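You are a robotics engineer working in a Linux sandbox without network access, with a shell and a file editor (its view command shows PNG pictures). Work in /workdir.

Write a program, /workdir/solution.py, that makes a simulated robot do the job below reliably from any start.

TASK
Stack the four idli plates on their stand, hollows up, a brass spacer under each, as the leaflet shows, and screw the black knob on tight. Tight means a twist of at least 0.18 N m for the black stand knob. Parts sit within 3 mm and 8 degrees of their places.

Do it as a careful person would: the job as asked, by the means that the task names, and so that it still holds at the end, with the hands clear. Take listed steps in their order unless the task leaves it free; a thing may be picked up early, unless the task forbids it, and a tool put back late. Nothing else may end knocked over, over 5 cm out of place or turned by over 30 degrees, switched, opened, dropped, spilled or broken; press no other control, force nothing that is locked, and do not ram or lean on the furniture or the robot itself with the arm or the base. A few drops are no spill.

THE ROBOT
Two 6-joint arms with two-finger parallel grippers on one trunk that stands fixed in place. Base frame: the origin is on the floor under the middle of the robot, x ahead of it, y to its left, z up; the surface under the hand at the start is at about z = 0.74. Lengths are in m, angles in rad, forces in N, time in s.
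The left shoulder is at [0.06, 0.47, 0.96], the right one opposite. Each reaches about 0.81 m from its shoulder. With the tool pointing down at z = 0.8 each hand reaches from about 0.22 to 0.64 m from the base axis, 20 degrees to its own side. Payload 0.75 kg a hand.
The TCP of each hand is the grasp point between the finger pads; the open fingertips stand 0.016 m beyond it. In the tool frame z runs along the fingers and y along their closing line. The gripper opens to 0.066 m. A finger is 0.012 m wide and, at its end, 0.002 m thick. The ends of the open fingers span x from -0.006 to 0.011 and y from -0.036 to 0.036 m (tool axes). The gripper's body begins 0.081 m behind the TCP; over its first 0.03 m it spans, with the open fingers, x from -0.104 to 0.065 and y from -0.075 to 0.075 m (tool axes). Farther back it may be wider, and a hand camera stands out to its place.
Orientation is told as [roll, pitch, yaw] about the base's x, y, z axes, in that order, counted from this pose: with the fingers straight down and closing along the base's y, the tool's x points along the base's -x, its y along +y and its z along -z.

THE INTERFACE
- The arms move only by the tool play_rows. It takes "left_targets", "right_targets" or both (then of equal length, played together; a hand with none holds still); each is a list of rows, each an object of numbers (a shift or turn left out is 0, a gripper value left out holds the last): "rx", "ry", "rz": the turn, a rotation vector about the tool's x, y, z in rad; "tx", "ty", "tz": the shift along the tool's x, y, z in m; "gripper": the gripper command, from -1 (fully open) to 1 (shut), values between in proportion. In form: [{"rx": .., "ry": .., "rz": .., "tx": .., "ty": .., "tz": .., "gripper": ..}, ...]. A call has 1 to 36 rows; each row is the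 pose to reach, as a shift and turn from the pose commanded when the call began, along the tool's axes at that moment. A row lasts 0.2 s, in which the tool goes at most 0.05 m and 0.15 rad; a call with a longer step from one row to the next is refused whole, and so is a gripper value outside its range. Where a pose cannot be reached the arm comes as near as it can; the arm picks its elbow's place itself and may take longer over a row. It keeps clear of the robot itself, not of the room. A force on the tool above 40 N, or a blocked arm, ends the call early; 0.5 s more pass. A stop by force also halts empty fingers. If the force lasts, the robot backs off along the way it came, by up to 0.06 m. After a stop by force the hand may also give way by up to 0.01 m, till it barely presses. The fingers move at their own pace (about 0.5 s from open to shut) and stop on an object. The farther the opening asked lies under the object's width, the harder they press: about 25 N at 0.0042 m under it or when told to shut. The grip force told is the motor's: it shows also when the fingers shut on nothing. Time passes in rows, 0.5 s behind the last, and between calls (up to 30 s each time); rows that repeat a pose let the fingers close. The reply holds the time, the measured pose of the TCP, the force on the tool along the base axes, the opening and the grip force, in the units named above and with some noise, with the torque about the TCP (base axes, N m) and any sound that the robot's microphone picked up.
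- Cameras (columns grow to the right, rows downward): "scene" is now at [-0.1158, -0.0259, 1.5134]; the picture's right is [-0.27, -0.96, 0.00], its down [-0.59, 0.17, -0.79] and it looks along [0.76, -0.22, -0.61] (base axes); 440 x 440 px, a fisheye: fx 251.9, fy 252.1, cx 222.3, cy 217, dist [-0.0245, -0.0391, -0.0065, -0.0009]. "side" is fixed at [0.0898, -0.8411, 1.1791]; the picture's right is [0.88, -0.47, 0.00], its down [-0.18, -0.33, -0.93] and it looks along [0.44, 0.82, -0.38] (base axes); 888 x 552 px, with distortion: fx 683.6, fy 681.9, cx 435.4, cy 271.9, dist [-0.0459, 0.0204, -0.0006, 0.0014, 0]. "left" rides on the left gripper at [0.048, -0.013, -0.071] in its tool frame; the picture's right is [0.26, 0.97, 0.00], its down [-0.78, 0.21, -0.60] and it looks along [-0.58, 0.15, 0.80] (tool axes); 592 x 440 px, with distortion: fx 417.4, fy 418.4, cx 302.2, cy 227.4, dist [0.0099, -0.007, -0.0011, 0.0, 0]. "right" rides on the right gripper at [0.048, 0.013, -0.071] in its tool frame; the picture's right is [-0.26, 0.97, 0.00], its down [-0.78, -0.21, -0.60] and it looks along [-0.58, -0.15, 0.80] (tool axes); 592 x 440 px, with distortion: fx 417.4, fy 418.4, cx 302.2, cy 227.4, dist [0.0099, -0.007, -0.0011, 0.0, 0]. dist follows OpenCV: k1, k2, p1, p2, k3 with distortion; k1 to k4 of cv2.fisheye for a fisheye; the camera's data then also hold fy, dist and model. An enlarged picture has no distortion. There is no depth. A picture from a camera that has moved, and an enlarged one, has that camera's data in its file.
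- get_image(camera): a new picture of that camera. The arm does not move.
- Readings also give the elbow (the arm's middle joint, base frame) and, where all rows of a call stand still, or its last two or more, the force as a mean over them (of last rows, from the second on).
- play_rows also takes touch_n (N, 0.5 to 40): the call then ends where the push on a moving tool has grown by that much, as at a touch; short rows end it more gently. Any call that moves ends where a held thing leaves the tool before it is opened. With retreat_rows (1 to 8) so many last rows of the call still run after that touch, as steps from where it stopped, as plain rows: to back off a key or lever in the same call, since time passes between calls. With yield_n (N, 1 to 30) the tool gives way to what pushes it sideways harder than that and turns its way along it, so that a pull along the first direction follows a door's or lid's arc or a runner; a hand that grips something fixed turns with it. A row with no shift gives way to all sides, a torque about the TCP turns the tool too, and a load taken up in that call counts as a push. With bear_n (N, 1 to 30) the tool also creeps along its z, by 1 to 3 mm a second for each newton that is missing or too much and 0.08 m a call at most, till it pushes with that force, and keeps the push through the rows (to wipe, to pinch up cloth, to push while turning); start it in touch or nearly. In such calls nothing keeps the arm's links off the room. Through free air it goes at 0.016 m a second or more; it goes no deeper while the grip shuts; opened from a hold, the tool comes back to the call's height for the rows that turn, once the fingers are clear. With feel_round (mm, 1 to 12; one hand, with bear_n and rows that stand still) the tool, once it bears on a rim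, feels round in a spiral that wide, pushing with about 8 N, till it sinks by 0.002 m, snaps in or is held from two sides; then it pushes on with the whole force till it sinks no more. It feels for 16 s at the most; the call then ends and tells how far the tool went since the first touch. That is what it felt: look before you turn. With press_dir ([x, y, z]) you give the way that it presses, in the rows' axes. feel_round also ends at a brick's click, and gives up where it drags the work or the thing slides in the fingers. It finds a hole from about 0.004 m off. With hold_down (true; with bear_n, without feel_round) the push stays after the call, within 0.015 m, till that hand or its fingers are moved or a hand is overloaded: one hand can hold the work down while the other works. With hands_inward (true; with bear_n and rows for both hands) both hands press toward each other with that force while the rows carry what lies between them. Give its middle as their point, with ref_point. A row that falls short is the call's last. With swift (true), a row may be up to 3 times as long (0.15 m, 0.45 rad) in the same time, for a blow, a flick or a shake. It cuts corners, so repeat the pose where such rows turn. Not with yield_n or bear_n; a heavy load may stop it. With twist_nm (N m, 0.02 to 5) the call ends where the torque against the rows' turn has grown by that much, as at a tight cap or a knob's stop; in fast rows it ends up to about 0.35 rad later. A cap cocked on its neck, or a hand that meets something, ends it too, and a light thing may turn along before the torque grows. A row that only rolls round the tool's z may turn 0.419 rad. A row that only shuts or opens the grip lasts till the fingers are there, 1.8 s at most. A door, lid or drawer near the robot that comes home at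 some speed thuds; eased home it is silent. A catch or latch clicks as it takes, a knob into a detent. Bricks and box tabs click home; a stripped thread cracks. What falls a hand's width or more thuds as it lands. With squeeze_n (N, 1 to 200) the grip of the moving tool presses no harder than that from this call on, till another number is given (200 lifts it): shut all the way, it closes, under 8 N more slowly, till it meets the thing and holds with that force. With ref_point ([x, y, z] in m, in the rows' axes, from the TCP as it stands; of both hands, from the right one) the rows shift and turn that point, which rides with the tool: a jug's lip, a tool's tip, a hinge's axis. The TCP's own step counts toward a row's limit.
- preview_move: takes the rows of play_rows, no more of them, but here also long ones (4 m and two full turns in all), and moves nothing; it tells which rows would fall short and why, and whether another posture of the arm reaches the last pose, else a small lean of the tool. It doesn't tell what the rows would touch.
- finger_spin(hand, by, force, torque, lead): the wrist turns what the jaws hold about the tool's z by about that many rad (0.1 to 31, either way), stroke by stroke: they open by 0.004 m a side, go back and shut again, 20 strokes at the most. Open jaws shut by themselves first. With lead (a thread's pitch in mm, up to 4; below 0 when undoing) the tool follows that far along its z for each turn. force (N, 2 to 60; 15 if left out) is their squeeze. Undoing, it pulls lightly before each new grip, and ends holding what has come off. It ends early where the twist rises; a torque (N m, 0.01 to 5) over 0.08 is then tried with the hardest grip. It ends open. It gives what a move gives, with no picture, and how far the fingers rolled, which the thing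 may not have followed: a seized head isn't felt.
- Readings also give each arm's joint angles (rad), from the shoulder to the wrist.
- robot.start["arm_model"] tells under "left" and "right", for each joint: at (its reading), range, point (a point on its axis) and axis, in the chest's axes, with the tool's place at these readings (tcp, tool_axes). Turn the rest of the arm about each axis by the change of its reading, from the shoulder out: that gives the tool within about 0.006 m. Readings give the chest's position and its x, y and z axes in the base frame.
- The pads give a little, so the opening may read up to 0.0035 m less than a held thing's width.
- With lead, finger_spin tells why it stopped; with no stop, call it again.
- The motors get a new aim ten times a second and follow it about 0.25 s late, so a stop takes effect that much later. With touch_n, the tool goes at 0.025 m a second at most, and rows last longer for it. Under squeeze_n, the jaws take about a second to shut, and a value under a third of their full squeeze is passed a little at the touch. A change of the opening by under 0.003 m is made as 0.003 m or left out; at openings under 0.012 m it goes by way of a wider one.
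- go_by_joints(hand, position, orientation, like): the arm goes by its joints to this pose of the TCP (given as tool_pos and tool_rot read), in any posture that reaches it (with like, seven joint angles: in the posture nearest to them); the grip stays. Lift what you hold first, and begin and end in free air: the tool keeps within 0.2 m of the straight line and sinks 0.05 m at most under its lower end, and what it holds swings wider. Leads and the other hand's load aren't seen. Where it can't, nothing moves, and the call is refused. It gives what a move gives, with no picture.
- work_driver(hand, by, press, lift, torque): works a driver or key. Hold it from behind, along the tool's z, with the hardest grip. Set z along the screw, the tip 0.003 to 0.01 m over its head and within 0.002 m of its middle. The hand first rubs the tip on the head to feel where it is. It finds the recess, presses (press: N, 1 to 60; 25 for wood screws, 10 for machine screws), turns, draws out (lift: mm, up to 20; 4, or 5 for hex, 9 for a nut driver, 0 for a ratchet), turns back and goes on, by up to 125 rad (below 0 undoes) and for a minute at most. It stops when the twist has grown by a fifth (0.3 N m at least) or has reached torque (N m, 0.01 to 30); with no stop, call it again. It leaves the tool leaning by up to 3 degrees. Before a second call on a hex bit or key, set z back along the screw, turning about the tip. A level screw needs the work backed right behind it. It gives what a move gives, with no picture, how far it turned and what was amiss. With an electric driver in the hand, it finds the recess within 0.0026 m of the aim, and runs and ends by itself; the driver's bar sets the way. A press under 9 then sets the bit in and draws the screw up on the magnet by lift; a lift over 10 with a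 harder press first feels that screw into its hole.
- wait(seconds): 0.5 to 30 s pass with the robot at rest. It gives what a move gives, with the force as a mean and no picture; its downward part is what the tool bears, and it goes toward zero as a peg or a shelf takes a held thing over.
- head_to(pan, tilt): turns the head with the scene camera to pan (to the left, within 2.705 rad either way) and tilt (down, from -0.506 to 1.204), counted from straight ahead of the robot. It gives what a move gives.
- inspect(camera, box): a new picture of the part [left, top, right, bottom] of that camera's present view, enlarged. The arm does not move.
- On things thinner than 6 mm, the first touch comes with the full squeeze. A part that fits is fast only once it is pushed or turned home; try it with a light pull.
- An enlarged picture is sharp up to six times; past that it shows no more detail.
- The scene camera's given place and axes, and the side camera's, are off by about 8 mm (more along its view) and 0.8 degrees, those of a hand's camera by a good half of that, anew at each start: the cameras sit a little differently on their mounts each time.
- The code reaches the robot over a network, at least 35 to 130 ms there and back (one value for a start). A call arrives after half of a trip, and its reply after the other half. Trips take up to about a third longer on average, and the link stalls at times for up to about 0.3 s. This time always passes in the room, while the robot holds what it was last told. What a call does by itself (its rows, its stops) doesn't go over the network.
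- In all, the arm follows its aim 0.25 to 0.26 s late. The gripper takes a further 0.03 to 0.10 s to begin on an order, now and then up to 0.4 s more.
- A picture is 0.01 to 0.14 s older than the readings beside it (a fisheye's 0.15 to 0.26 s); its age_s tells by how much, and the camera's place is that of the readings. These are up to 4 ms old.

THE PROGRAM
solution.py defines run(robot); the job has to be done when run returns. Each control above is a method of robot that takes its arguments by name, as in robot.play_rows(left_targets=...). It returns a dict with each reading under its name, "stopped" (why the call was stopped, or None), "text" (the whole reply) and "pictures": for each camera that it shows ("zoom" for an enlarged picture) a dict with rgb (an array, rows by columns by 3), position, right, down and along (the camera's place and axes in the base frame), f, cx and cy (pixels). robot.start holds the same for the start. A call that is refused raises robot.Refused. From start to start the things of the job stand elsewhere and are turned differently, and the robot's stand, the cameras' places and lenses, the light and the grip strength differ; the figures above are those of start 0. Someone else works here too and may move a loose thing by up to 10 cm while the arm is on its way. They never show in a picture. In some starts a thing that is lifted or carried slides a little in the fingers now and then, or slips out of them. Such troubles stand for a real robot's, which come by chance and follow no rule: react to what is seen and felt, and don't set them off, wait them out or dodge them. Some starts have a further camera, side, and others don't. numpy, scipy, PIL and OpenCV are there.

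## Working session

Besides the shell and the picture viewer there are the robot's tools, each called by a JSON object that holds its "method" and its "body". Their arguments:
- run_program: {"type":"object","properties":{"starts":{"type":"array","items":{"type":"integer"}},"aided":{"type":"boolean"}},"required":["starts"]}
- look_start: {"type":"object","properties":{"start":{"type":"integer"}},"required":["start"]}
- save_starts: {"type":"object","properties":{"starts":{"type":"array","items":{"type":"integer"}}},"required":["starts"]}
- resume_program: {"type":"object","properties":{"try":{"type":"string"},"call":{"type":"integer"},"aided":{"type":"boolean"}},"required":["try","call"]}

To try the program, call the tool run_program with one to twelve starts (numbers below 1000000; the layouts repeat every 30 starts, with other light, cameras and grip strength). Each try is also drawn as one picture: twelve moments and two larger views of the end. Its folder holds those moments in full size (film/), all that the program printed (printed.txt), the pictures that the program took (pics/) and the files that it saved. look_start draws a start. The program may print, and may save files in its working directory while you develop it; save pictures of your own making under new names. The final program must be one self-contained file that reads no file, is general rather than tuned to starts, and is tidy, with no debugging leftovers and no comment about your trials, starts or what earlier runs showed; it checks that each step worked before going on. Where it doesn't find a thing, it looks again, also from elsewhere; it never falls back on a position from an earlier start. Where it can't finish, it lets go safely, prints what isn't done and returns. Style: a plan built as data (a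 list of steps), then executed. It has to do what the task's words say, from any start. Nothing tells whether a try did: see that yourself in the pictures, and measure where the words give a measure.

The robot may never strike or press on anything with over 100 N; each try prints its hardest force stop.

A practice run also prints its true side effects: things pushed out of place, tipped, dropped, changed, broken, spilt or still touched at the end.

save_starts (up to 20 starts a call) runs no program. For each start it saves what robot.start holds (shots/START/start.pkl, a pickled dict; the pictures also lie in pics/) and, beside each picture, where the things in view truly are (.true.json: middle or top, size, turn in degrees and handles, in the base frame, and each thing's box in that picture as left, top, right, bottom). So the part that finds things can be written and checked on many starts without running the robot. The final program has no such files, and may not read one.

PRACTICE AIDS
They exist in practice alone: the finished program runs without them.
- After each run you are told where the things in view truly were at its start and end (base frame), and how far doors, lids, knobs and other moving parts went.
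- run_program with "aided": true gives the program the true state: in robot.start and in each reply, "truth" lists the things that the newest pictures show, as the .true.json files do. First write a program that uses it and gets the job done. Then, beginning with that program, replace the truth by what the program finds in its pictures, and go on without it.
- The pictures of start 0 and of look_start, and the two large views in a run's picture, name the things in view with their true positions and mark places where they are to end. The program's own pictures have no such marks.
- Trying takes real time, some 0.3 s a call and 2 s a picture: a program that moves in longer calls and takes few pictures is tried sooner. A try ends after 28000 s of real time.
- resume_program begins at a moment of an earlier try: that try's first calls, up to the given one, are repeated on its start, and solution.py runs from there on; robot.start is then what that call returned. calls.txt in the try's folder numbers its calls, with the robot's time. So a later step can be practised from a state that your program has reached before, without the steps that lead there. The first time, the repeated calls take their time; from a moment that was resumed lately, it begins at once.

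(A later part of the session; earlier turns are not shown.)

```bash
cd /workdir && sed -n 420,886p src/60_job.py
```

```text
    def grasp(self, arm, thing, R, way=UP, deeper=0.0):
        """Comes at a thing from above, or from another way, and grips it. Returns the thing as last seen."""
        point = GRIP_POINT[thing.kind]
        self.missed.append((thing.base, R))      # until it has worked
        arm.go(*self.route(arm, thing.at(GRIP_HEIGHT[thing.kind]) + 0.03 * way - R @ point, R),
               opening=WIDTH[thing.kind] + 0.014)
        thing = self.look_closely(arm, thing)
        grip = thing.at(GRIP_HEIGHT[thing.kind] - deeper)
        arm.go((grip + 0.012 * way - R @ point, R), step=0.01)
        arm.settle(point, grip + 0.012 * way, R, 0.002, 0.004)
        arm.go((grip - R @ point, R), step=0.004)
        miss = arm.settle(point, grip, R, 0.0009, 0.0009)
        log('settle', mm(miss))
        need(np.linalg.norm(miss) < 0.003, f'the fingers do not get to the {thing.kind}')
        self.shut_on(arm, thing)
        self.missed.pop()
        return thing

    def lift(self, arm, thing, way=UP):
        """Lifts a thing that the fingers have shut on."""
        p, R = arm.pose()
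        arm.held, arm.origin = thing.in_hand(p, R), thing
        arm.held.base[1] = 0
        arm.go((p + 0.05 * way, R), step=0.012)

    def pick(self, arm, thing):
        seen = self.look_at(arm, thing)
        seen = self.grasp(arm, seen, self.choose_grip(arm, seen))
        self.loose.remove(thing)
        self.lift(arm, seen)
        if seen.kind != 'knob':          # the knob's wall mirrors the tray; it shows well only over the stack
            self.see_held(arm)

    def see_held(self, arm):
        """Looks how the held thing sits in the fingers now."""
        kind, (p, R) = arm.held.kind, arm.pose()
        base, axes = p + R @ arm.held.base, R @ arm.held.axes
        view = arm.look(ball(base + GRIP_HEIGHT[kind] * axes[:, 2], 0.027))
        seen = find_outline(view, kind, base, [0.008] * 3, axes, 0.03 if kind == 'knob' else 0.1)
        log('held', mm(R.T @ (seen.base - base)), dg(turn_of(seen.axes @ axes.T)), seen.quality, arm.opening)
        need(seen.quality > 0.5, f'the {kind} has slid in the fingers')
        if kind == 'plate':
            seen = find_turn(arm.look(), seen) or seen
            log('  vents', mm(R.T @ (seen.base - base)), dg(turn_of(seen.axes @ axes.T)), seen.quality)
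        arm.held = seen.in_hand(p, R)

    def put_back(self, arm):
        """Sets the held thing down where it came from."""
        R = arm.origin.axes @ arm.held.axes.T
        p = arm.origin.base - R @ arm.held.base
        self.travel(arm, p + 0.03 * UP, R, step=0.025)
        arm.go((p + 0.012 * UP, R), step=0.008)
        arm.settle(arm.held.base, arm.origin.base + 0.008 * UP, R, 0.002, 0.003, 4)
        arm.go((p, R), step=0.003, hold=1)

    def let_go(self, arm, height):
        """Opens the fingers if they are shut, and takes them straight up to a height."""
        if arm.squeeze > 3:
            arm.stay(2, min(arm.opening + 0.016, OPEN))
        arm.held = None
        p, R = arm.pose()
        if p[2] < height:
            arm.go((arm.within_reach(p + 0.03 * UP, R), R), arm.raised(p, R, max(height, p[2] + 0.03)), step=0.02)

    # Putting a thing on the rod

    def find_bore(self, arm, aim, R):
        """Brings the held thing's bore down over the rod's tip. Returns whether it went on."""
        mouth = arm.held.base
        arm.go((aim + 0.006 * UP - R @ mouth, R), step=0.005)
        arm.settle(mouth, aim + 0.004 * UP, R, 0.0005, 0.0015)
        log('hover', mm(aim + 0.004 * UP - arm.point(mouth)))
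        depths = []
        while len(depths) < 6 or depths[-1] > depths[-5] + 0.001:
            miss = aim - arm.point(mouth)
            log('  press', mm(miss), self.body.now[arm.side + '_force'])
            if miss[2] > ENTRY[arm.held.kind]:
                return True
            depths.append(miss[2])
            arm.nudge(mouth, np.r_[0.8 * miss[:2], -0.002], R)
        return False

    def lower(self, arm, height, R):
        """Slides the held thing down the rod until its underside is at a height."""
        mouth = arm.held.base
        start = arm.point(mouth)[2]
        for z in np.linspace(start, height, 2 + int((start - height) / 0.03))[1:]:
            arm.go((np.r_[self.stand[:2], z] - R @ mouth, R), step=0.008)
            log('  lower', mm(np.r_[self.stand[:2], z] - arm.point(mouth)), self.body.now[arm.side + '_force'])

    def carry_to_rod(self, arm):
        """Carries the held thing low over the table, and lifts it only beside the stand."""
        here, axes = arm.pose()
        R = self.placing_axes(arm, arm.held)
        p = self.tip + 0.025 * UP - R @ arm.held.base
        away = flat(here - self.stand)
        beside = here - unit(away) * max(np.linalg.norm(away) - BESIDE, 0)
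        axes = turn(UP * (arm.bearing(beside) - arm.bearing(here))) @ axes
        arm.go((arm.within_reach(beside, axes), axes), (arm.within_reach(np.r_[beside[:2], p[2]], R), R), (p, R), step=0.025)

    def put_on(self, arm):
        kind, self.viewer, self.unsure = arm.held.kind, None, True
        self.carry_to_rod(arm)
        for again in range(3):
            need(self.stand_is_still_there(), 'the stand has been moved')
            self.see_held(arm)
            R = self.placing_axes(arm, arm.held)
            if self.find_bore(arm, self.tip + (next(self.feel) if again else 0), R):
                break
            arm.go((self.tip + 0.025 * UP - R @ arm.held.base, R), step=0.008)
            arm.settle(arm.held.base, self.tip + 0.025 * UP, R, 0.005, 0.006, 4)
        else:
            raise Trouble(f'the {kind} does not go on the rod')
        if kind == 'knob':
            arm.stay(4, **arm.pressing(4))
            log('knob depth', mm(self.tip - arm.point(arm.held.base)))
            need(arm.point(arm.held.base)[2] > self.tip[2] - 0.013, 'the knob has gone past the rod')
            arm.held = None
            arm.swing(self.tip, -math.pi, **arm.pressing(6))
            arm.stay(4, **arm.pressing(1))
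        else:
            self.lower(arm, self.tip[2] - HEIGHT[kind] - 0.013, R)
            rod = find_rod([arm.look(ball(self.tip - 0.01 * UP, 0.02))], self.tip, 0.009, [0.002] * 3)
            log('through', rod.quality)
            need(rod.quality > 0.62, f'the rod does not come through the {kind}')
            self.lower(arm, self.rise + max(SEATS[self.count] - 0.001, TIP - ROD_ROOM - GRIP_HEIGHT[kind]), R)
        self.let_go(arm, TIP + 0.04)

    def note_stacked(self, arm):
        """Looks whether the next thing sits on the rod, and counts it if so."""
        new_plate = ORDER[self.count] == 'plate'
        if not self.see_stack(arm, self.count + 1, new_plate):
            return False
        if new_plate:
            self.due_yaw = self.due_yaw + THIRD / 2 if self.count > 1 else self.yaw
        self.count, self.unsure = self.count + 1, False
        return True

    def stack(self, number):
        """Puts the thing with this number, counted from below, on the rod, unless it has got on already."""
        if self.count >= number:
            return
        kind = ORDER[self.count]
        thing = self.choose(kind)
        arm = self.nearest_arm(thing.base)
        self.find_tip(arm)
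        self.pick(arm, thing)
        self.put_on(arm)
        need(self.note_stacked(arm), f'the {kind} is not in its seat')

    def stagger(self):
        """Turns the top plate on the rod, if need be, so that its hollows lie between those below.
        The hub may roll in the fingers, so each try takes it from another side."""
        for aside in (0, 0.3, -0.3, 0.15):
            error = wrap(self.yaw - self.due_yaw, THIRD)
            log('stagger', dg(error))
            if abs(error) < 3 * DEG or self.count == len(ORDER):
                return
            arm = self.nearest_arm(self.stand)
            top = self.see_stack(arm, self.count)
            need(top, 'the stand is not as it was')
            R = self.least_tilt(arm, self.tip + 0.02 * UP, aside + error / 2, GRIP_POINT['plate'], (25, 33, 41))
            to_hub = (GRIP_HEIGHT['spacer'] + HUB_HEIGHT - GRIP_HEIGHT['plate']) * (top.kind == 'spacer')
            top = self.grasp(arm, top, R, deeper=to_hub)
            arm.swing(top.base, -error)
            self.let_go(arm, TIP + 0.04)
            need(self.see_stack(arm, self.count, True), 'the plate is not in its seat')
        need(abs(wrap(self.yaw - self.due_yaw, THIRD)) < 5 * DEG, 'the plate is not turned as the leaflet shows')

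    # The knob

    def wind_back(self, arm, knob, tilt):
        """Turns the open fingers back round the knob and centres them on it; a tilted hand swings
        higher, to keep off the top plate. Returns the knob as seen."""
        p, R = arm.pose()
        if tilt:
            arm.go((p + 0.014 * UP, R), step=0.007)
        arm.swing(knob.base, 2 * math.pi)
        knob = self.look_closely(arm, Thing('knob', knob.base))
        grip, R = knob.at(GRIP_HEIGHT['knob']), hand_frame(heading_of(arm.pose()[1]), tilt)
        if tilt:
            arm.go((grip + 0.003 * UP - R @ SCREW_POINT, R), step=0.005)
        arm.settle(SCREW_POINT, grip, R, 0.0007, 0.002, 6)
        log('stroke', mm(knob.base - self.tip), mm(grip - arm.point(SCREW_POINT)))
        return knob

    def press_home(self, arm, knob):
        """Turns the knob on in small steps, pressing the stand onto the table so that it does not turn along.
        Returns the twist that was reached."""
        arm.stay(6, **arm.pressing(9))
        twists, height = [0.0] * 3, arm.pose()[0][2]
        while len(twists) < 19 and np.mean(twists[-2:]) < AIM_TWIST and arm.pose()[0][2] > height - 0.003:
            arm.swing(knob.base, -0.08, **arm.pressing(9))
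            twists.append(arm.twist())
        log('twists', np.round(twists, 2), mm(arm.pose()[0][2] - height), self.body.now[arm.side + '_gripper_force'])
        arm.stay(5, **arm.pressing(1))
        return max(np.median(twists[n:n + 3]) for n in range(len(twists) - 2))

    def tighten(self):
        """Runs the knob down stroke by stroke, and then turns it tight."""
        self.stack(len(ORDER))
        arm = self.nearest_arm(self.stand)
        knob = self.see_stack(arm, self.count)
        if knob is None:
            self.count, self.unsure = self.count - 1, True
            raise Trouble('the knob is not on the rod')
        grip = knob.at(GRIP_HEIGHT['knob'])
        R = self.least_tilt(arm, grip + 0.01 * UP, 0, SCREW_POINT, (0, 15, 20, 25, 30, 35, 40), 0.95)
        tilt = round(math.acos(min(-R[2, 2], 1)), 3)
        self.travel(arm, arm.within_reach(grip + 0.03 * UP - R @ SCREW_POINT, R), R, opening=WIDTH['knob'] + 0.016)
        knob = self.look_closely(arm, knob)
        arm.go((knob.at(GRIP_HEIGHT['knob']) - R @ SCREW_POINT, R), step=0.008)
        seated, turned = False, 0.0
        while turned < 70:
            knob = self.wind_back(arm, knob, tilt)
            self.shut_on(arm, knob)
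            if seated:
                twist = self.press_home(arm, knob)
                seated, turned = twist > 0.15, turned + 5
            else:
                angle, stopped = arm.swing(arm.point(SCREW_POINT), -2 * math.pi, twist_nm=0.12)
                twist, turned = 0.0, turned + max(-angle, 1.0)
                seated = stopped is not None or turned > 45
            arm.stay(2, WIDTH['knob'] + 0.016)
            if twist > ENOUGH_TWIST:
                break
        self.let_go(arm, TIP + 0.06)
        need(twist > ENOUGH_TWIST, 'the knob does not get tight')
        knob = self.see_stack(arm, self.count)
        need(knob and knob.gap < 0.0038, 'the knob is not down on the top plate')
        print(f'The knob is tight: the wrist read {twist:.2f} N m.')

    # Things that have tumbled

    def find_stray(self, eye, top, kind):
        """A tumbled thing of a kind in a view of the table: the arm that has looked it over and the thing, or None."""
        guesses, plates = [], [thing.at(PLATE_FACE) for thing in self.loose if thing.kind == 'plate']
        if self.count > 1:
            plates.insert(0, np.r_[self.stand[:2], level_of(self.count) + PLATE_FACE])
        for place in likely_places(top, kind, TRAY, False):
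            sight = place + MIDDLE[kind] * UP - top.pos
            if self.on_rod(kind, top.pos, top.pos + sight) or any(
                    thing.kind == kind and np.linalg.norm(thing.base - place) < 0.012 for thing in self.loose):
                continue
            for floor in plates * (kind != 'plate') + [place]:
                centre = top.pos + sight * (floor[2] + HEIGHT[kind] / 2 - top.pos[2]) / sight[2]
                if np.linalg.norm(flat(centre - floor)) < PLATE_RADIUS:
                    break
            view = eye.look(ball(centre, RADIUS[kind] + 0.025))
            guesses.append(find_tumbled([view], kind, centre, [0.012, 0.012, 0], *TUMBLES[kind]))
        log('strays', kind, [(mm(g.centre), round(g.quality, 2)) for g in guesses])
        for guess in sorted(guesses, key=lambda guess: -guess.quality)[:3]:
            if guess.quality > (0.4 if kind == 'plate' else 0.48):
                arm = self.nearest_arm(guess.base)
                thing = self.look_over(arm, guess)
                if thing is not None:
                    return arm, thing
        return None

    def find_propped_plate(self):
        """A plate that leans steeply on the stack: the arm that has looked it over and the plate, or None."""
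        for arm, aside in itertools.product(self.arms, (-0.6, 0.6)):
            try:
                self.travel(arm, *self.viewpoint(arm, self.stand + 0.06 * UP, aside, 38 * DEG, 0.4), opening=OPEN)
                guess = find_propped(arm.look(), np.r_[self.stand[:2], level_of(self.count) + PLATE_FACE])
                log('propped', arm.side, aside, mm(guess.centre), dg(lean_of(guess.axis)), dg(azimuth_of(guess.axis)), guess.quality)
                front = np.clip(wrap(azimuth_of(guess.axis) - arm.bearing(guess.centre)), -0.7, 0.7)
                plate = self.look_over(arm, guess, (front - 0.3, front + 0.3)) if guess.quality > 0.35 else None
                if plate is not None:
                    return arm, plate
            except Trouble as trouble:
                print(f'One side of the stack could not be looked at: {trouble}')
        return None

    def look_over(self, arm, guess, sides=(-0.55, 0.55)):
        """A tumbled or leaning thing as a hand sees it from two sides, or None. A plate's vents show only on top."""
        kind, views = guess.kind, []
        for aside in sides:
            self.travel(arm, *self.viewpoint(arm, guess.centre, aside, 50 * DEG, 0.19 + RADIUS[kind]), opening=OPEN)
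            views.append(arm.look(ball(guess.centre, RADIUS[kind] + 0.025)))
        for view, axis in itertools.product(views * (kind == 'plate'), (-guess.axis, UP)):
            plate = find_plate(view, guess.centre, 0.03, axis)
            if plate is not None:
                log('vents', mm(plate.centre), dg(lean_of(plate.axis)), dg(azimuth_of(plate.axis)), plate.quality)
                return plate if plate.leans else None
        thing = find_tumbled(views, kind, guess.centre, [0.014] * 3, guess.axis, TUMBLES[kind][1])
        log('looked over', mm(thing.centre), dg(lean_of(thing.axis)), dg(azimuth_of(thing.axis)), thing.quality)
        return thing if thing.quality > 0.42 else None

    def grip_across(self, arm, thing, low, high):
        """The tool's axes for a grip across a tumbled thing, such that it comes as near to upright as can be
        when the hand is tilted between low and high."""
        options = []
        for heading, tilt in itertools.product(azimuth_of(thing.axis) + np.arange(0, 360, 10) * DEG, np.linspace(*TILTS, 13)):
            R = hand_frame(heading, tilt)
            if abs(R[:, 1] @ thing.axis) < 0.15:
                R = turn(np.cross(thing.axis, R[:, 1]) * (R[:, 1] @ thing.axis)) @ R
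                p = thing.at(GRIP_HEIGHT[thing.kind]) - R @ GRIP_POINT[thing.kind]
                wanted = upright_tilt(thing.in_hand(p, R))
                end = np.clip(wanted, low, high)
                options.append((10 * abs(wanted - end) + tilt ** 2 + end ** 2 + 0.5 * abs(wrap(heading - arm.bearing(p)))
                                + arm.strain((p, R), (p + 0.05 * UP, R))
                                + 400 * self.crowding(thing, p, R) + 3 * self.misses(thing, R), R))
        cost, R = min(options, key=lambda option: option[0])
        log('across', cost, dg(math.acos(-R[2, 2])), dg(wrap(heading_of(R) - arm.bearing(thing.base))))
        need(cost < math.inf, f'the tumbled {thing.kind} is out of reach')
        return R

    def free_spot(self, arm, held, near):
        """How a held thing is to be set down on a clear spot, as near to upright as the hand's tilt allows."""
        points, room = self.table_view.points[::8, ::8].reshape(-1, 3), clear_room(self.table_view)[::8, ::8].ravel()
        cost = (np.linalg.norm(points - near, axis=1) + 20 * np.maximum(RADIUS[held.kind] + 0.03 - room, 0)
                + 5 * np.maximum(BESIDE - np.linalg.norm(points - self.stand, axis=1), 0)
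                + 3 * np.linalg.norm(points[:, :2] - np.clip(points[:, :2], *self.area), axis=1))
        tilt = np.clip(upright_tilt(held), *TILTS)
        lean = abs(upright_tilt(held) - tilt)
        height = (TRAY - TABLE) / 2 - min(z * math.cos(lean) - r * math.sin(lean) for r, z in PROFILE[held.kind])
        for n in [n for n in cost.argsort() if room[n] > RADIUS[held.kind]][:400]:
            for aside in (0, 2.4, -2.4):
                R = hand_frame(arm.bearing(points[n]) + aside, tilt)
                p = points[n] + height * UP - R @ held.base
                if (arm.strain((p, R), (p + 0.05 * UP, R)) < 1 and self.clear_of_stand(p, R)
                        and self.has_route(arm, p + 0.03 * UP, R)):
                    log('spot', mm(points[n]), room[n], cost[n], aside, dg(tilt), dg(lean))
                    return Thing(held.kind, p + R @ held.base, R @ held.axes)
        raise Trouble(f'there is no room to set the {held.kind} down')

    def turn_over(self, giver):
        """Passes an upturned plate to the other hand, which takes the other end of the hub. Returns that arm."""
        taker, held = self.other(giver), giver.held.reversed()
        way = unit([0, taker.chain.shoulder[1], 0])
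        place = np.array([min(self.stand[0] + 0.17, 0.53), 0, TIP + 0.09])
        R = hand_frame(azimuth_of(way), math.pi / 2)
        R = frame_of(way) @ frame_of(R @ held.axis).T @ R
        S = hand_frame(azimuth_of(-way), 65 * DEG)
        plate = Thing('plate', place, R @ held.axes)
        p = plate.at(GRIP_HEIGHT['plate']) - S @ GRIP_POINT['plate']
        spot = self.free_spot(taker, plate.in_hand(p, S), flat(taker.chain.shoulder) + [0.35, 0, TABLE])
        giver.go(*giver.over(place - R @ held.base, R, place[2]), step=0.025)
        taker.go((p + 0.14 * way, S), (p + 0.06 * way, S), opening=WIDTH['plate'] + 0.014)
        try:
            plate.base = giver.point(held.base)
            seen = find_outline(taker.look(ball(plate.at(HUB_HEIGHT), 0.035)), 'plate', plate.base, [0.014] * 3, plate.axes)
            log('offered', mm(seen.base - plate.base), seen.quality, giver.q.round(2), taker.q.round(2))
            need(seen.quality > 0.45, 'the other hand does not see the hub')
            plate = self.grasp(taker, seen, S, way)
            giver.held, taker.held, taker.origin = None, plate.in_hand(*taker.pose()), spot
        finally:
            empty, back = (giver, -way) if taker.held else (taker, way)
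            empty.stay(2, WIDTH['plate'] + 0.014)
            p, R = empty.pose()
            empty.go((p + 0.1 * back, R), step=0.015)
            self.park(empty)
        return taker

    def stand_up(self, arm, thing):
        """Takes up a leaning or tumbled thing and sets it down the right way up, or nearer to it, on a clear spot."""
        upturned = thing.kind == 'plate' and thing.tumbled
        if thing in self.loose:
            self.pick(arm, thing)
        elif thing.kind == 'plate':
            thing = thing.reversed() if upturned else thing
            R = self.grip_across(arm, thing, TILTS[0], -20 * DEG if upturned else TILTS[1])
            self.lift(arm, self.grasp(arm, thing, R, thing.axis), unit(UP + thing.axis))
        else:
            R = self.grip_across(arm, thing, *TILTS)
            off_table = 0.0055 * max(-thing.axis[2], 0) * (thing.kind == 'knob')      # a knob on its head is gripped higher
            self.lift(arm, self.grasp(arm, thing, R, unit(UP - R[:, 2]), off_table))
        if upturned:
            arm = self.turn_over(arm)
        else:
            arm.origin = self.free_spot(arm, arm.held, thing.base)
        self.put_back(arm)
        self.let_go(arm, TRAY + 0.09)
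        self.survey()

    # After trouble

    def withdraw(self):
        """Sets down what the hands hold, or leaves it on the rod if it does not come off, and takes them away."""
        for arm in self.arms:
            if arm.held is not None and arm.opening > WIDTH[arm.held.kind] - 0.006:
                try:
                    self.put_back(arm)
                except Trouble:
                    offset = arm.point(arm.held.base) - self.tip
                    if np.linalg.norm(flat(offset)) > 0.03 or offset[2] > 0.003:
                        arm.origin = self.free_spot(arm, arm.held, arm.origin.base)
                        raise
            if arm.opening < OPEN - 0.005:
                self.let_go(arm, TRAY + 0.09)
            arm.held = None
        self.park()

    def see_plate_below(self, arm):
        """Reads off the vents of the plate under the top one how the top one should be turned."""
        below = Thing('plate', np.r_[self.stand[:2], level_of(self.count - 2)])
        for aside in (0, 0.55, -0.55):
            self.travel(arm, *self.viewpoint(arm, below.at(PLATE_FACE), aside, 25 * DEG, 0.27))
            seen = find_turn(arm.look(ball(below.base, PLATE_RADIUS)), below, THIRD / 2)
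            log('below', seen and (dg(wrap(seen.yaw + THIRD / 2 - self.due_yaw, THIRD)), seen.quality))
            if seen and seen.quality >= 4:
                self.due_yaw = seen.yaw + THIRD / 2
                return

    def take_stock(self):
        """Takes off what leans on the stack. Then looks whether one more thing has got on the rod, and whether
        the top plate has been turned against the one below."""
        propped = [thing for thing in self.loose
                   if thing.leans and np.linalg.norm(thing.base - self.stand) < 2 * PLATE_RADIUS + 0.01]
        if propped:
            self.stand_up(self.nearest_arm(propped[0].base), propped[0])
        arm, due_yaw = self.nearest_arm(self.stand), self.due_yaw
        if not (self.unsure and self.note_stacked(arm)):
            need(self.see_stack(arm, self.count), 'the stand is not as it was')
        self.unsure = False
        if self.count >= 4 and abs(wrap(self.due_yaw - due_yaw, THIRD / 2)) > 2 * DEG:
            self.see_plate_below(arm)

    def recover(self):
        self.withdraw()
        if not self.calibrated:
            self.pan = -0.15 if self.pan > 0 else self.pan + 0.15
        self.survey()
        if self.calibrated and self.count < len(ORDER):
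            self.take_stock()
            self.bring_stand()
            self.stagger()


PLAN = ([('find the parts', Job.survey),
         ('calibrate the arms and cameras', Job.calibrate),
         ('find the parts exactly', Job.survey),
         ('bring the stand within reach', Job.bring_stand)]
        + [step for n in (1, 2, 3, 4) for step in ((f'put spacer {n} on the rod', Job.stack, 2 * n - 1),
                                                   (f'put plate {n} on the rod', Job.stack, 2 * n),
                                                   (f'stagger plate {n}', Job.stagger))]
        + [('set the knob on the rod', Job.stack, len(ORDER)),
           ('screw the knob tight', Job.tighten),
           ('take the hands clear', Job.park)])
ATTEMPTS = 10


def carry_out(job, text, action, *arguments):
    """Does one step of the plan, starting it afresh after trouble. Returns whether it worked."""
    for attempt in range(ATTEMPTS):
        try:
            if attempt:
                job.recover()
            action(job, *arguments)
            return True
        except (Trouble, ArithmeticError, LookupError, ValueError, cv2.error) as trouble:
            print(f'Trouble in the step "{text}": {trouble}')
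            log('TROUBLE', text, trouble, '' if isinstance(trouble, Trouble) else traceback.format_exc())
    return False


def run(robot):
    job = Job(robot)
    for number, step in enumerate(PLAN):
        if not carry_out(job, *step):
            carry_out(job, 'let go', Job.withdraw)
            print('Not done: ' + '; '.join(text for text, *_ in PLAN[number:]))
            return
    print('Done.')
```

```bash
cd /workdir && cat src/30_things.py src/40_survey.py
```

```text
# ---------------------------------------------------------------- the things and how to find them

TABLE, TRAY = 0.740, 0.744
FOOT_RADIUS, FOOT_RIM, BOSS_TOP = 0.068, 0.0035, 0.016
ROD_RADIUS, ROD_TOP = 0.003, 0.180
TIP_RADIUS, CHAMFER, THREAD, PITCH = 0.002, 0.002, 0.0121, 0.001
BORE_RADIUS, MOUTH_RADIUS = 0.0036, 0.0048       # a bore widens at its lower end
SPACER_RADIUS, SPACER_HEIGHT = 0.009, 0.015
PLATE_RADIUS, HUB_RADIUS, HUB_HEIGHT = 0.080, 0.010, 0.023
PLATE_FACE = 0.0123                     # the face with the vents, above the hub's lower end
VENT_GROUP = np.array([[0.054, 0, 0], [0.062, 0, 0], [0.069, 0.005, 0], [0.069, -0.005, 0]])
VENTS = np.vstack([VENT_GROUP @ turn(UP * k * THIRD).T for k in range(3)])
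KNOB_RADIUS, KNOB_HEIGHT, STEM_RADIUS, STEM_HEIGHT = 0.0159, 0.029, 0.009, 0.0157
KNOB_CROWN = (0.0155, 0.0272)            # radius and height of the rounded edge as it shows from above
KNOB_HEAD = [(KNOB_RADIUS, STEM_HEIGHT), (KNOB_RADIUS, 0.026), (0.015, 0.0281), (0.0129, KNOB_HEIGHT)]
KNOB_STEM = [(STEM_RADIUS, 0), (STEM_RADIUS, STEM_HEIGHT)]
RADIUS = {'spacer': SPACER_RADIUS, 'plate': PLATE_RADIUS, 'knob': KNOB_RADIUS, 'foot': FOOT_RADIUS}
HEIGHT = {'spacer': SPACER_HEIGHT, 'plate': HUB_HEIGHT, 'knob': KNOB_HEIGHT}
MIDDLE = {'plate': PLATE_FACE, 'spacer': SPACER_HEIGHT, 'knob': 0.022, 'foot': 0.002}     # the height of what is seen
FINGER_END = 0.016


class Thing:
    """A round thing: the middle of its underside, its axes, and how well the picture bore it out."""

    def __init__(self, kind, base, axes=LEVEL, quality=1.0, tumbled=False):
        self.kind, self.base, self.axes = kind, np.array(base, float), axes
        self.quality, self.tumbled = quality, tumbled

    @property
    def axis(self):
        return self.axes[:, 2]

    @property
    def yaw(self):
        return azimuth_of(self.axes[:, 0])

    @property
    def leans(self):
        return lean_of(self.axis) > 8 * DEG

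    def at(self, height):
        return self.base + height * self.axis

    @property
    def centre(self):
        return self.at(HEIGHT[self.kind] / 2)

    def reversed(self):
        """The same thing with its other end counted as the top."""
        return Thing(self.kind, self.at(HEIGHT[self.kind]), self.axes * [1, -1, -1])

    def in_hand(self, p, R):
        """The thing in the axes of a tool with this pose."""
        return Thing(self.kind, R.T @ (self.base - p), R.T @ self.axes)


def in_fingers(points, opening):
    """Which points, given in tool axes, lie inside a finger."""
    x, y, back = points[..., 0], np.abs(points[..., 1]) - opening / 2, FINGER_END - points[..., 2]
    return ((back > -0.0005) & (back < 0.1) & (y > 0.0003) & (y < 0.003 + 0.43 * back)
            & (x > -0.002 - 0.3 * back) & (x < 0.009 + 0.21 * back))


def finger_edges(opening):
    """The fingers' outline as the hand's own camera sees it, in tool axes."""
    edges = []
    for s in (1, -1):
        y = opening / 2
        edges += [line_edges([-0.00225, s * (y + 0.00017), 0.014], [-0.01585, s * (y + 0.00393), -0.024], [0, -s, 0], 20),
                  line_edges([0.00666, s * y, FINGER_END], [-0.00003, s * y, FINGER_END], [0, -s, 0], 8),
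                  line_edges([0.00857, s * (y + 0.00296), 0.014], [0.01389, s * (y + 0.01415), -0.012], [1, 0, 1], 20)]
    return np.vstack(edges)


def find_mount(view, opening):
    """How the camera sits off its nominal place on the hand (shift and turn), from the fingers in
    a view whose camera is given in tool axes. Returns None if they were not made out."""
    edges = finger_edges(opening)
    shifts = grid([0.014, 0.014, 0.016], 0.001)
    start = np.r_[-shifts[shift_scores(view, view.grey, edges[::2], shifts, 4.0, 0.4).argmax()], 0, 0, 0]

    def model(x):
        R = turn(x[3:])
        return np.hstack([(edges[:, :3] - view.pos - x[:3]) @ R + view.pos, edges[:, 3:6] @ R, edges[:, 6:] @ R])

    x, hits = fit_outline(view, view.grey, model, start, np.zeros(6), [0.006] * 6, (10, 5, 3, 2), 0.2)
    return x if share(hits) > 0.65 else None


def vent_groups(z, power):
    """Groups of four spots (complex positions) in the vents' pattern: spots, plate's centre, direction."""
    groups = []
    for i, j in zip(*np.nonzero(np.abs(np.abs(z[:, None] - z) - 0.008) < 0.002)):
        miss = [np.abs(z - z[j] - (z[j] - z[i]) * (7 + 5j * s) / 8) for s in (1, -1)]
        if max(m.min() for m in miss) < 0.0017:
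            spots = [i, j, miss[0].argmin(), miss[1].argmin()]
            way = (z[spots[2]] + z[spots[3]]) / 2 - z[i]
            groups.append((spots, z[j] - 0.062 * way / abs(way), np.angle(way)))
    return sorted(groups, key=lambda group: -power[group[0]].min())[:16]


def find_plate(view, near, reach=0.04, axis=UP):
    """The plate nearest to a guessed place, from the vent holes; its x axis points at a group of them."""
    res, half = 0.0004, PLATE_RADIUS + reach
    axes = frame_of(axis)
    middle = near + PLATE_FACE * axis
    xy, power = dark_spots(*view.flattened(middle, half, res, axes), 0.0012 / res, 0.015)
    xy = xy * res - half
    uv = view.project(middle + xy @ axes[:, :2].T)
    groups = vent_groups(xy[:, 0] + 1j * xy[:, 1], power)
    scale = view.pixels_per_metre(middle)

    def axes_of(x):
        return leaning(*x[3:5]) @ turn(UP * x[5])

    def vents(x):
        return view.project(VENTS @ axes_of(x).T + x[:3])

    found = []
    for spots, centre, yaw in groups:
        pairs = dict(enumerate(spots))
        for others, other_centre, other_yaw in groups:
            k = int(round((other_yaw - yaw) / THIRD)) % 3
            if 4 * k not in pairs and abs(other_centre - centre) < 0.035 and abs(wrap(other_yaw - yaw, THIRD)) < 0.35:
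                pairs.update({4 * k + n: spot for n, spot in enumerate(others)})
        x = prior = np.r_[middle + axes[:, :2] @ [centre.real, centre.imag], turn_of(axes)[:2], yaw]
        for gate in (0.003, 0.0012, 0.0006, 0.0006):
            holes, seen = list(pairs), uv[list(pairs.values())]
            x, _ = robust_fit(lambda x: (vents(x)[holes] - seen).ravel() / 0.12, x, prior, [0.03] * 3 + [0.06, 0.06, 0.5], 4)
            D = np.linalg.norm(vents(x)[:, None] - uv, axis=2)
            pairs = {n: D[n].argmin() for n in range(len(VENTS)) if D[n].min() < max(gate * scale, 1.0)}
            if len(pairs) < 4:
                break
        plate = Thing('plate', x[:3] - PLATE_FACE * axes_of(x)[:, 2], axes_of(x), len(pairs))
        if len(pairs) >= 6 and np.linalg.norm(plate.base - near) < reach + 0.02:
            found.append(plate)
            if len(pairs) >= 8:
                break
    return max(found, key=lambda plate: plate.quality, default=None)


def find_loose_plate(view, near, reach):
    """The plate near a guessed place, whether it lies level or leans on something."""
    level = find_plate(view, near, reach)
    if level and level.quality >= 8 and lean_of(level.axis) < 5 * DEG:
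        return level
    for axis in [UP] + [UP + 0.5 * toward(k * THIRD / 2) for k in range(6)]:
        plate = level if axis is UP else find_plate(view, near, reach, unit(axis))
        plate = plate and find_plate(view, plate.base, 0.02, plate.axis)
        if plate and plate.quality >= 8:
            return plate
    return level


def spacer_edges(view, base, axes):
    return np.vstack([arc_edges(base, axes, SPACER_RADIUS, SPACER_HEIGHT, 48),
                      arc_edges(base, axes, BORE_RADIUS, SPACER_HEIGHT, 24),
                      wall_edges(view, base, axes, SPACER_RADIUS, 0.001, SPACER_HEIGHT - 0.001, 5),
                      near_edges(view, base, axes, SPACER_RADIUS, 0, 10)])


def knob_edges(view, base, axes):
    first, last = facing(view, base, axes, KNOB_RADIUS)
    return np.vstack([far_edges(view, base, axes, *KNOB_CROWN, 40),
                      arc_edges(base, axes, KNOB_RADIUS, STEM_HEIGHT, 12, first + 0.1, first + 0.9),
                      arc_edges(base, axes, KNOB_RADIUS, STEM_HEIGHT, 12, last - 0.9, last - 0.1)])


def foot_edges(view, base, axes):
    return np.vstack([far_edges(view, base, axes, FOOT_RADIUS - 0.0003, FOOT_RIM, 50),
                      near_edges(view, base, axes, FOOT_RADIUS - 0.0014, FOOT_RIM + 0.0005, 20),
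                      near_edges(view, base, axes, FOOT_RADIUS, 0, 20),
                      wall_edges(view, base, axes, ROD_RADIUS, BOSS_TOP + 0.004, 0.05, 8)])


def hub_edges(view, base, axes):
    return np.vstack([arc_edges(base, axes, HUB_RADIUS, HUB_HEIGHT, 48), arc_edges(base, axes, BORE_RADIUS, HUB_HEIGHT, 24)])


def find_outline(view, kind, near, reach, axes=LEVEL, lean=0.003):
    """The spacer, knob, foot or plate's hub within reach (along x, y and z) of a guessed place."""
    edges, image, size, least = {'spacer': (spacer_edges, view.tones, SPACER_RADIUS, 0.04),
                                 'plate': (hub_edges, view.tones, HUB_RADIUS, 0.02),
                                 'knob': (knob_edges, view.grey, KNOB_RADIUS, 0.06),
                                 'foot': (foot_edges, view.tones, FOOT_RADIUS, 0.03)}[kind]
    scale = view.pixels_per_metre(near)
    step = max(size / 16, max(reach) / 50, np.prod(reach) ** (1 / 3) / 12)
    blur = max(1.0, 0.7 * step * scale)
    shifts = grid(reach, step)
    start = near + shifts[shift_scores(view, image, edges(view, near, axes)[::2], shifts, blur, 4 * least).argmax()]
    x, hits = fit_outline(view, image, lambda x: edges(view, x[:3], leaning(*x[3:]) @ axes), np.r_[start, 0, 0],
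                          np.r_[near, 0, 0], np.r_[np.maximum(reach, 2e-4), lean, lean], (2 * blur + 2, blur + 2, 3, 2), least)
    return Thing(kind, x[:3], leaning(*x[3:]) @ axes, share(hits))


def tumbled_edges(view, thing):
    """The outline of a spacer, plate or knob whichever way it lies."""
    if thing.kind == 'knob':
        parts = [hull_edges(view, np.vstack([arc_edges(thing.base, thing.axes, r, z, 24)[:, :3] for r, z in part]), n)
                 for part, n in ((KNOB_HEAD, 40), (KNOB_STEM, 26))]
        rings = [np.float32(view.project(part[:, :3])) for part in parts]
        return np.array([edge for part, ring, other in zip(parts, rings, rings[::-1]) for edge, uv in zip(part, ring)
                         if cv2.pointPolygonTest(other, uv, False) < 0])
    end, bore = (thing, BORE_RADIUS) if (view.pos - thing.centre) @ thing.axis > 0 else (thing.reversed(), MOUTH_RADIUS)
    if thing.kind == 'spacer':
        return np.vstack([arc_edges(end.base, end.axes, r, SPACER_HEIGHT, 20) for r in (bore, SPACER_RADIUS)]
                         + [wall_edges(view, end.base, end.axes, SPACER_RADIUS, 0.001, SPACER_HEIGHT - 0.001, 6),
                            near_edges(view, end.base, end.axes, SPACER_RADIUS, 0, 10)])
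    return np.vstack([hub_edges(view, end.base, end.axes)[::2],
                      arc_edges(thing.base, thing.axes, PLATE_RADIUS, PLATE_FACE, 30)])


def find_tumbled(views, kind, middle, reach, axis, lean):
    """The thing whose middle is within reach (along x, y and z) of a guessed place, and whose axis is
    within so much lean of a guessed one, from one view or more."""
    def best(middle, axis, shifts, blur):
        thing = Thing(kind, middle - HEIGHT[kind] / 2 * axis, frame_of(axis))
        scores = np.array([shift_scores(view, view.grey if kind == 'knob' else view.tones, tumbled_edges(view, thing), shifts,
                                        max(1.0, blur * view.pixels_per_metre(middle)), 0.12) for view in views])
        n = scores.sum(0).argmax()
        return (scores[:, n] + scores.max(1)).mean() / 2, middle + shifts[n], axis

    def round_about(axis, lean, apart):
        return [frame_of(axis) @ turn(UP * a) @ leaning(b, 0) @ UP for b in np.arange(0, lean + 1e-6, apart)
                for a in np.linspace(0, 2 * math.pi, max(1, round(2 * math.pi * math.sin(b) / apart)), endpoint=False)]

    step, apart = 0.002, (6 if kind == 'plate' else 20) * DEG
    found = [best(middle, way, grid(reach, step), 0.6 * step) for way in round_about(axis, lean, apart)]
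    for count in (5, 2, 1):
        step, apart = step / 2, apart / 2
        shifts = grid(np.minimum(reach, 3 * step), step)
        found = [max((best(middle, way, shifts, 0.6 * step) for way in round_about(axis, min(lean, apart), apart)),
                     key=lambda f: f[0])
                 for _, middle, axis in sorted(found, key=lambda f: -f[0])[:count]]
    quality, middle, axis = found[0]
    return Thing(kind, middle - HEIGHT[kind] / 2 * axis, frame_of(axis), quality, True)


def find_propped(view, rim):
    """The likeliest place for a plate that stands on its edge and leans on the stack, whose top rim has
    this middle. It is taken to lie with its hollows toward the stack."""
    found = []
    for azimuth, lean in itertools.product(np.arange(0, 360, 6) * DEG, np.arange(20, 86, 5) * DEG):
        axes, slope = turn(UP * azimuth) @ leaning(0, lean), (rim[2] - TABLE) / math.sin(lean)
        middle = rim + PLATE_RADIUS * toward(azimuth) + axes @ [slope - PLATE_RADIUS, 0, 0.003]
        if slope < 2 * PLATE_RADIUS and unit(view.pos - middle) @ axes[:, 2] > 0.4:
            shifts = grid([0.003, 0.045, 0.006], 0.003) @ axes.T
            scores = shift_scores(view, view.tones, arc_edges(middle, axes, PLATE_RADIUS, 0, 40), shifts,
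                                  max(1.0, 0.0015 * view.pixels_per_metre(middle)), 0.12)
            found.append((scores.max(), middle + shifts[scores.argmax()], -axes[:, 2]))
    _, middle, axis = max(found, key=lambda f: f[0])
    return find_tumbled([view], 'plate', middle, [0.006] * 3, axis, 6 * DEG)


def thread_scores(view, tip, ways, shifts):
    """How much more the picture is striped like a thread on the rod than beside it, after each shift in a plane."""
    res, half = 0.0001, np.abs(shifts).max() + 0.018
    grey = np.log(view.flattened(tip, half, res, ways.T)[0].mean(2) + 40)
    wave = np.exp(2j * math.pi * res / PITCH * np.arange(len(grey)))[:, None] * (grey - cv2.GaussianBlur(grey, (0, 0), 5))
    stripes = np.float32(np.hypot(*(cv2.GaussianBlur(part, (0, 0), 2, sigmaY=10) for part in (wave.real, wave.imag))))
    stripes /= stripes + 0.01

    def mean_at(columns, heights):
        points = [[x * ROD_RADIUS, z - drop * math.sqrt(max(1 - x * x, 0))] for x in columns for z in heights]
        return sample(stripes, (shifts[:, None] + points + half) / res).mean(1)

    drop = ROD_RADIUS * (view.pos - tip)[2] / np.linalg.norm(flat(view.pos - tip))
    columns, heights = (-0.85, -0.6, -0.2, 0.2, 0.6, 0.85), np.linspace(-0.01, -0.003, 5)
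    return (mean_at(columns, heights) - 0.6 * mean_at((-1.4, -1.15, 1.15, 1.4), heights)
            - 0.4 * mean_at(columns, (0.001, 0.003, 0.005)))


def rod_scores(view, tip, bare, shifts, step):
    """How well the picture shows the rod, with a length of it bare, after each shift of its tip."""
    ways = np.array([unit(np.cross(UP, tip - view.pos)), UP])
    edges = [wall_edges(view, tip, LEVEL, ROD_RADIUS, -bare, -CHAMFER, 20), far_edges(view, tip, LEVEL, TIP_RADIUS, 0, 20),
             near_edges(view, tip, LEVEL, ROD_RADIUS, -THREAD, 8)]
    edges += [line_edges(tip + TIP_RADIUS * side, tip + ROD_RADIUS * side - CHAMFER * UP, side, 4)
              for side in (ways[0], -ways[0])]
    rays, ahead = tip + shifts - view.pos, np.cross(*ways)
    on_plane = (view.pos + rays * ((tip - view.pos) @ ahead / (rays @ ahead))[:, None] - tip) @ ways.T
    plane = grid([*np.abs(on_plane).max(0), 0], step)[:, :2]
    blur = max(1.0, 0.00018 * view.pixels_per_metre(tip))
    scores = shift_scores(view, view.tones, np.vstack(edges), plane @ ways, blur, 0.04) + thread_scores(view, tip, ways, plane)
    return sample(np.float32(scores).reshape(len(set(plane[:, 0])), -1).T, (on_plane - plane[0]) / step)


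def find_rod(views, tip, bare, reach):
    """The rod's tip within reach (along x, y and z) of a guessed place, from one view or more."""
    for reach, step in ((reach, 0.00025), ([0.0012] * 3, 0.0001)):
        shifts = grid(reach, step)
        scores = np.array([rod_scores(view, tip, bare, shifts, step) for view in views])
        best = scores.sum(0).argmax()
        tip = tip + shifts[best]
    return Thing('rod', tip, quality=scores[:, best].min())


def find_turn(view, hub, reach=0.3):
    """The plate whose hub's place is known, with the turn and lean that the visible vents show."""
    res, half = 0.0004, PLATE_RADIUS
    xy, _ = dark_spots(*view.flattened(hub.at(PLATE_FACE), half, res, hub.axes), 0.0012 / res, 0.015)
    uv = view.project(hub.at(PLATE_FACE) + (xy * res - half) @ hub.axes[:, :2].T)
    top, arms = hub.at(HUB_HEIGHT), (VENTS + (PLATE_FACE - HUB_HEIGHT) * UP) @ hub.axes.T
    gate = 0.0008 * view.pixels_per_metre(top)

    def misses(x):
        return view.project(top + arms @ turn(x).T)[:, None] - uv

    if len(uv) == 0:
        return None
    turns = [hub.axes @ [a, b, c] for a in (-0.015, 0, 0.015) for b in (-0.015, 0, 0.015)
             for c in np.arange(-reach, reach, 0.008)]
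    x = max(turns, key=lambda x: np.maximum(1.5 * gate - np.linalg.norm(misses(x), axis=2).min(1), 0).sum())
    for _ in range(2):
        D = np.linalg.norm(misses(x), axis=2)
        holes = np.nonzero(D.min(1) < 1.5 * gate)[0]
        x, r = robust_fit(lambda x: misses(x)[holes, D.argmin(1)[holes]].ravel() / 0.4, x, hub.axis * (x @ hub.axis),
                          [0.008] * 3, 3)
    axes = turn(x) @ hub.axes
    plate = Thing('plate', top - HUB_HEIGHT * axes[:, 2], axes, len(holes))
    return plate if len(holes) >= 3 and np.abs(r).max() < 4 else None


# ---------------------------------------------------------------- surveying the table

NEAR, FAR, WIDE = 0.16, 0.82, 0.76       # the part of the table that is surveyed
CELL = 0.00125


def mosaic(views):
    """Pictures from one place, joined into one whose pixels are equal squares of the table top."""
    eye = views[0].pos
    x, y = np.meshgrid(np.arange(FAR, NEAR, -CELL), np.arange(WIDE, -WIDE, -CELL), indexing='ij', sparse=True)
    points = np.stack(np.broadcast_arrays(x, y, TABLE), -1)
    total, weights = np.zeros(points.shape, np.float32), np.full(points.shape[:2], 1e-6, np.float32)
    for view, band in itertools.product(views, np.array_split(np.arange(len(points)), 10)):
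        uv = view.project(points[band])
        weight = np.clip(np.minimum(uv, [view.w - 1, view.h - 1] - uv).min(2), 0, 20) * view.f[0] ** 4 * 1e-11
        total[band] += weight[..., None] * sample(view.rgb, uv)
        weights[band] += weight
    top = View(dict(rgb=total / weights[..., None], position=eye, right=[0, -1, 0], down=[-1, 0, 0], along=-UP,
                    f=(eye[2] - TABLE) / CELL, cx=(WIDE - eye[1]) / CELL, cy=(FAR - eye[0]) / CELL))
    top.points, top.seen = points, weights > 1e-3
    return top


def ring_mean(image, inner, outer):
    n = int(outer / CELL) + 1
    r = CELL * np.hypot(*np.mgrid[-n:n + 1, -n:n + 1])
    kernel = np.float32((r >= inner) & (r <= outer))
    return cv2.filter2D(image, -1, kernel / kernel.sum())


def best_places(points, scores, least, apart, count):
    places = []
    while len(places) < count and scores.max() > least:
        places.append(points[scores.argmax()].copy())
        scores = np.where(np.hypot(points[:, 0] - places[-1][0], points[:, 1] - places[-1][1]) < apart, least, scores)
    return places


def likely_places(top, kind, floor, upright=True):
    """Where things of a kind may stand, the likeliest first."""
    if kind in ('plate', 'foot'):
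        radius, rim = (PLATE_RADIUS, PLATE_FACE + 0.002) if kind == 'plate' else (FOOT_RADIUS, FOOT_RIM)
        middle = np.array([(NEAR + FAR) / 2, 0, floor])
        shifts = grid([(FAR - NEAR) / 2, WIDE, 0], 0.005)
        scores = shift_scores(top, top.tones, arc_edges(middle, LEVEL, radius, rim, 36), shifts, 2.5, 0.1)
        return best_places(middle + shifts, scores, 0.2, 0.05, 6)
    if kind == 'spacer':
        red, green, blue = np.moveaxis(top.tones, 2, 0)
        yellow = np.minimum(green - blue, 0.25 + 2 * (red - green)) - 1.5 * np.maximum(red - green - 0.3, 0)
        scores = ring_mean(yellow, 0.005 * upright, 0.008) - ring_mean(yellow, 0.012, 0.016)
        if upright:
            scores = np.minimum(scores, ring_mean(top.grey, 0.005, 0.008) - ring_mean(top.grey, 0, 0.0025))
        height, least = SPACER_HEIGHT, 0.08
    else:
        brightest = top.tones.max(2)
        dark = np.clip((np.median(brightest[top.seen]) - 0.45 - brightest) / 0.2, 0, 1)
        scores = ring_mean(dark, 0, 0.015) - 2 * ring_mean(dark, 0.027, 0.035)
        height, least = KNOB_HEIGHT - 0.009, 0.3
    nearer = (top.pos[2] - floor - height) / (top.pos[2] - TABLE)
    places = best_places(top.points.reshape(-1, 3), scores.ravel(), least, 0.018 if kind == 'spacer' else 0.04, 6)
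    return [top.pos + (place - top.pos) * nearer - height * UP for place in places]


def free_room(top, foot, height):
    """For each pixel of the table, how far the bare table top reaches round it. What the stand hides,
    with plates up to this height, counts as bare."""
    tones = cv2.GaussianBlur(top.tones, (0, 0), 1.0)
    distance = np.linalg.norm(top.points[..., :2] - foot[:2], axis=2)
    change = tones - np.median(tones[(distance > 0.085) & (distance < 0.11) & (top.points[..., 0] < foot[0] + 0.03)], 0)
    light = change.mean(2)
    bare = np.uint8((np.abs(change - light[..., None]).max(2) < 0.12) & (np.abs(light) < 0.4))
    bare[distance < FOOT_RADIUS + 0.006] = 1
    for length, width in ((ROD_TOP, 0.02), (height, 0.2 * (height > 0.04))):
        ends = top.project(np.array([foot, foot + length * UP])).round().astype(int).tolist()
        cv2.line(bare, *map(tuple, ends), 1, 1 + int(width / CELL))
    bare = cv2.morphologyEx(bare, cv2.MORPH_CLOSE, np.ones((3, 3), np.uint8))
    return room_in(bare)


def clear_room(top):
    """For each pixel of the table, how far it is from any edge; a tray's floor counts as clear, too."""
    tones = cv2.GaussianBlur(top.tones, (0, 0), 1.5)
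    slope = np.hypot(*np.gradient(tones, axis=(0, 1))).max(2)
    return room_in(np.uint8((slope < 0.035) & top.seen))


def room_in(mask):
    return CELL * cv2.distanceTransform(np.pad(mask, 1), cv2.DIST_L2, cv2.DIST_MASK_PRECISE)[1:-1, 1:-1]


class Eye:
    """What any camera can do with its method look()."""

    def table(self):
        return mosaic([self.look()])

    def find(self, kind, near, reach):
        """A thing that stands near a guessed place, or None. It is given the guess's height."""
        view = self.look(ball(near, max(RADIUS[kind], KNOB_RADIUS) + reach + 0.01))
        if kind == 'plate':
            thing = find_loose_plate(view, near, reach + 0.025)
        else:
            thing = find_outline(view, kind, near, [reach, reach, 0.01 if kind == 'foot' else 0], lean=0.01)
            thing = thing if thing.quality > 0.6 else None
        if thing is not None:
            middle = thing.at(MIDDLE[kind]) - view.pos
            thing.seen_height, thing.eye, thing.ray = thing.base[2], view.pos, view.R.T @ unit(middle)
            thing.base = view.pos + middle * (near[2] + MIDDLE[kind] - view.pos[2]) / middle[2] - MIDDLE[kind] * UP
        return thing

    def gather(self, top, kind, floor):
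        """The things of a kind in a view of the table, each borne out by an enlarged picture."""
        things = []
        for place in likely_places(top, kind, floor):
            thing = self.find(kind, place, 0.012)
            if thing is not None and all(np.linalg.norm(thing.base - other.base) > 0.015 for other in things):
                things.append(thing)
                yield thing
```

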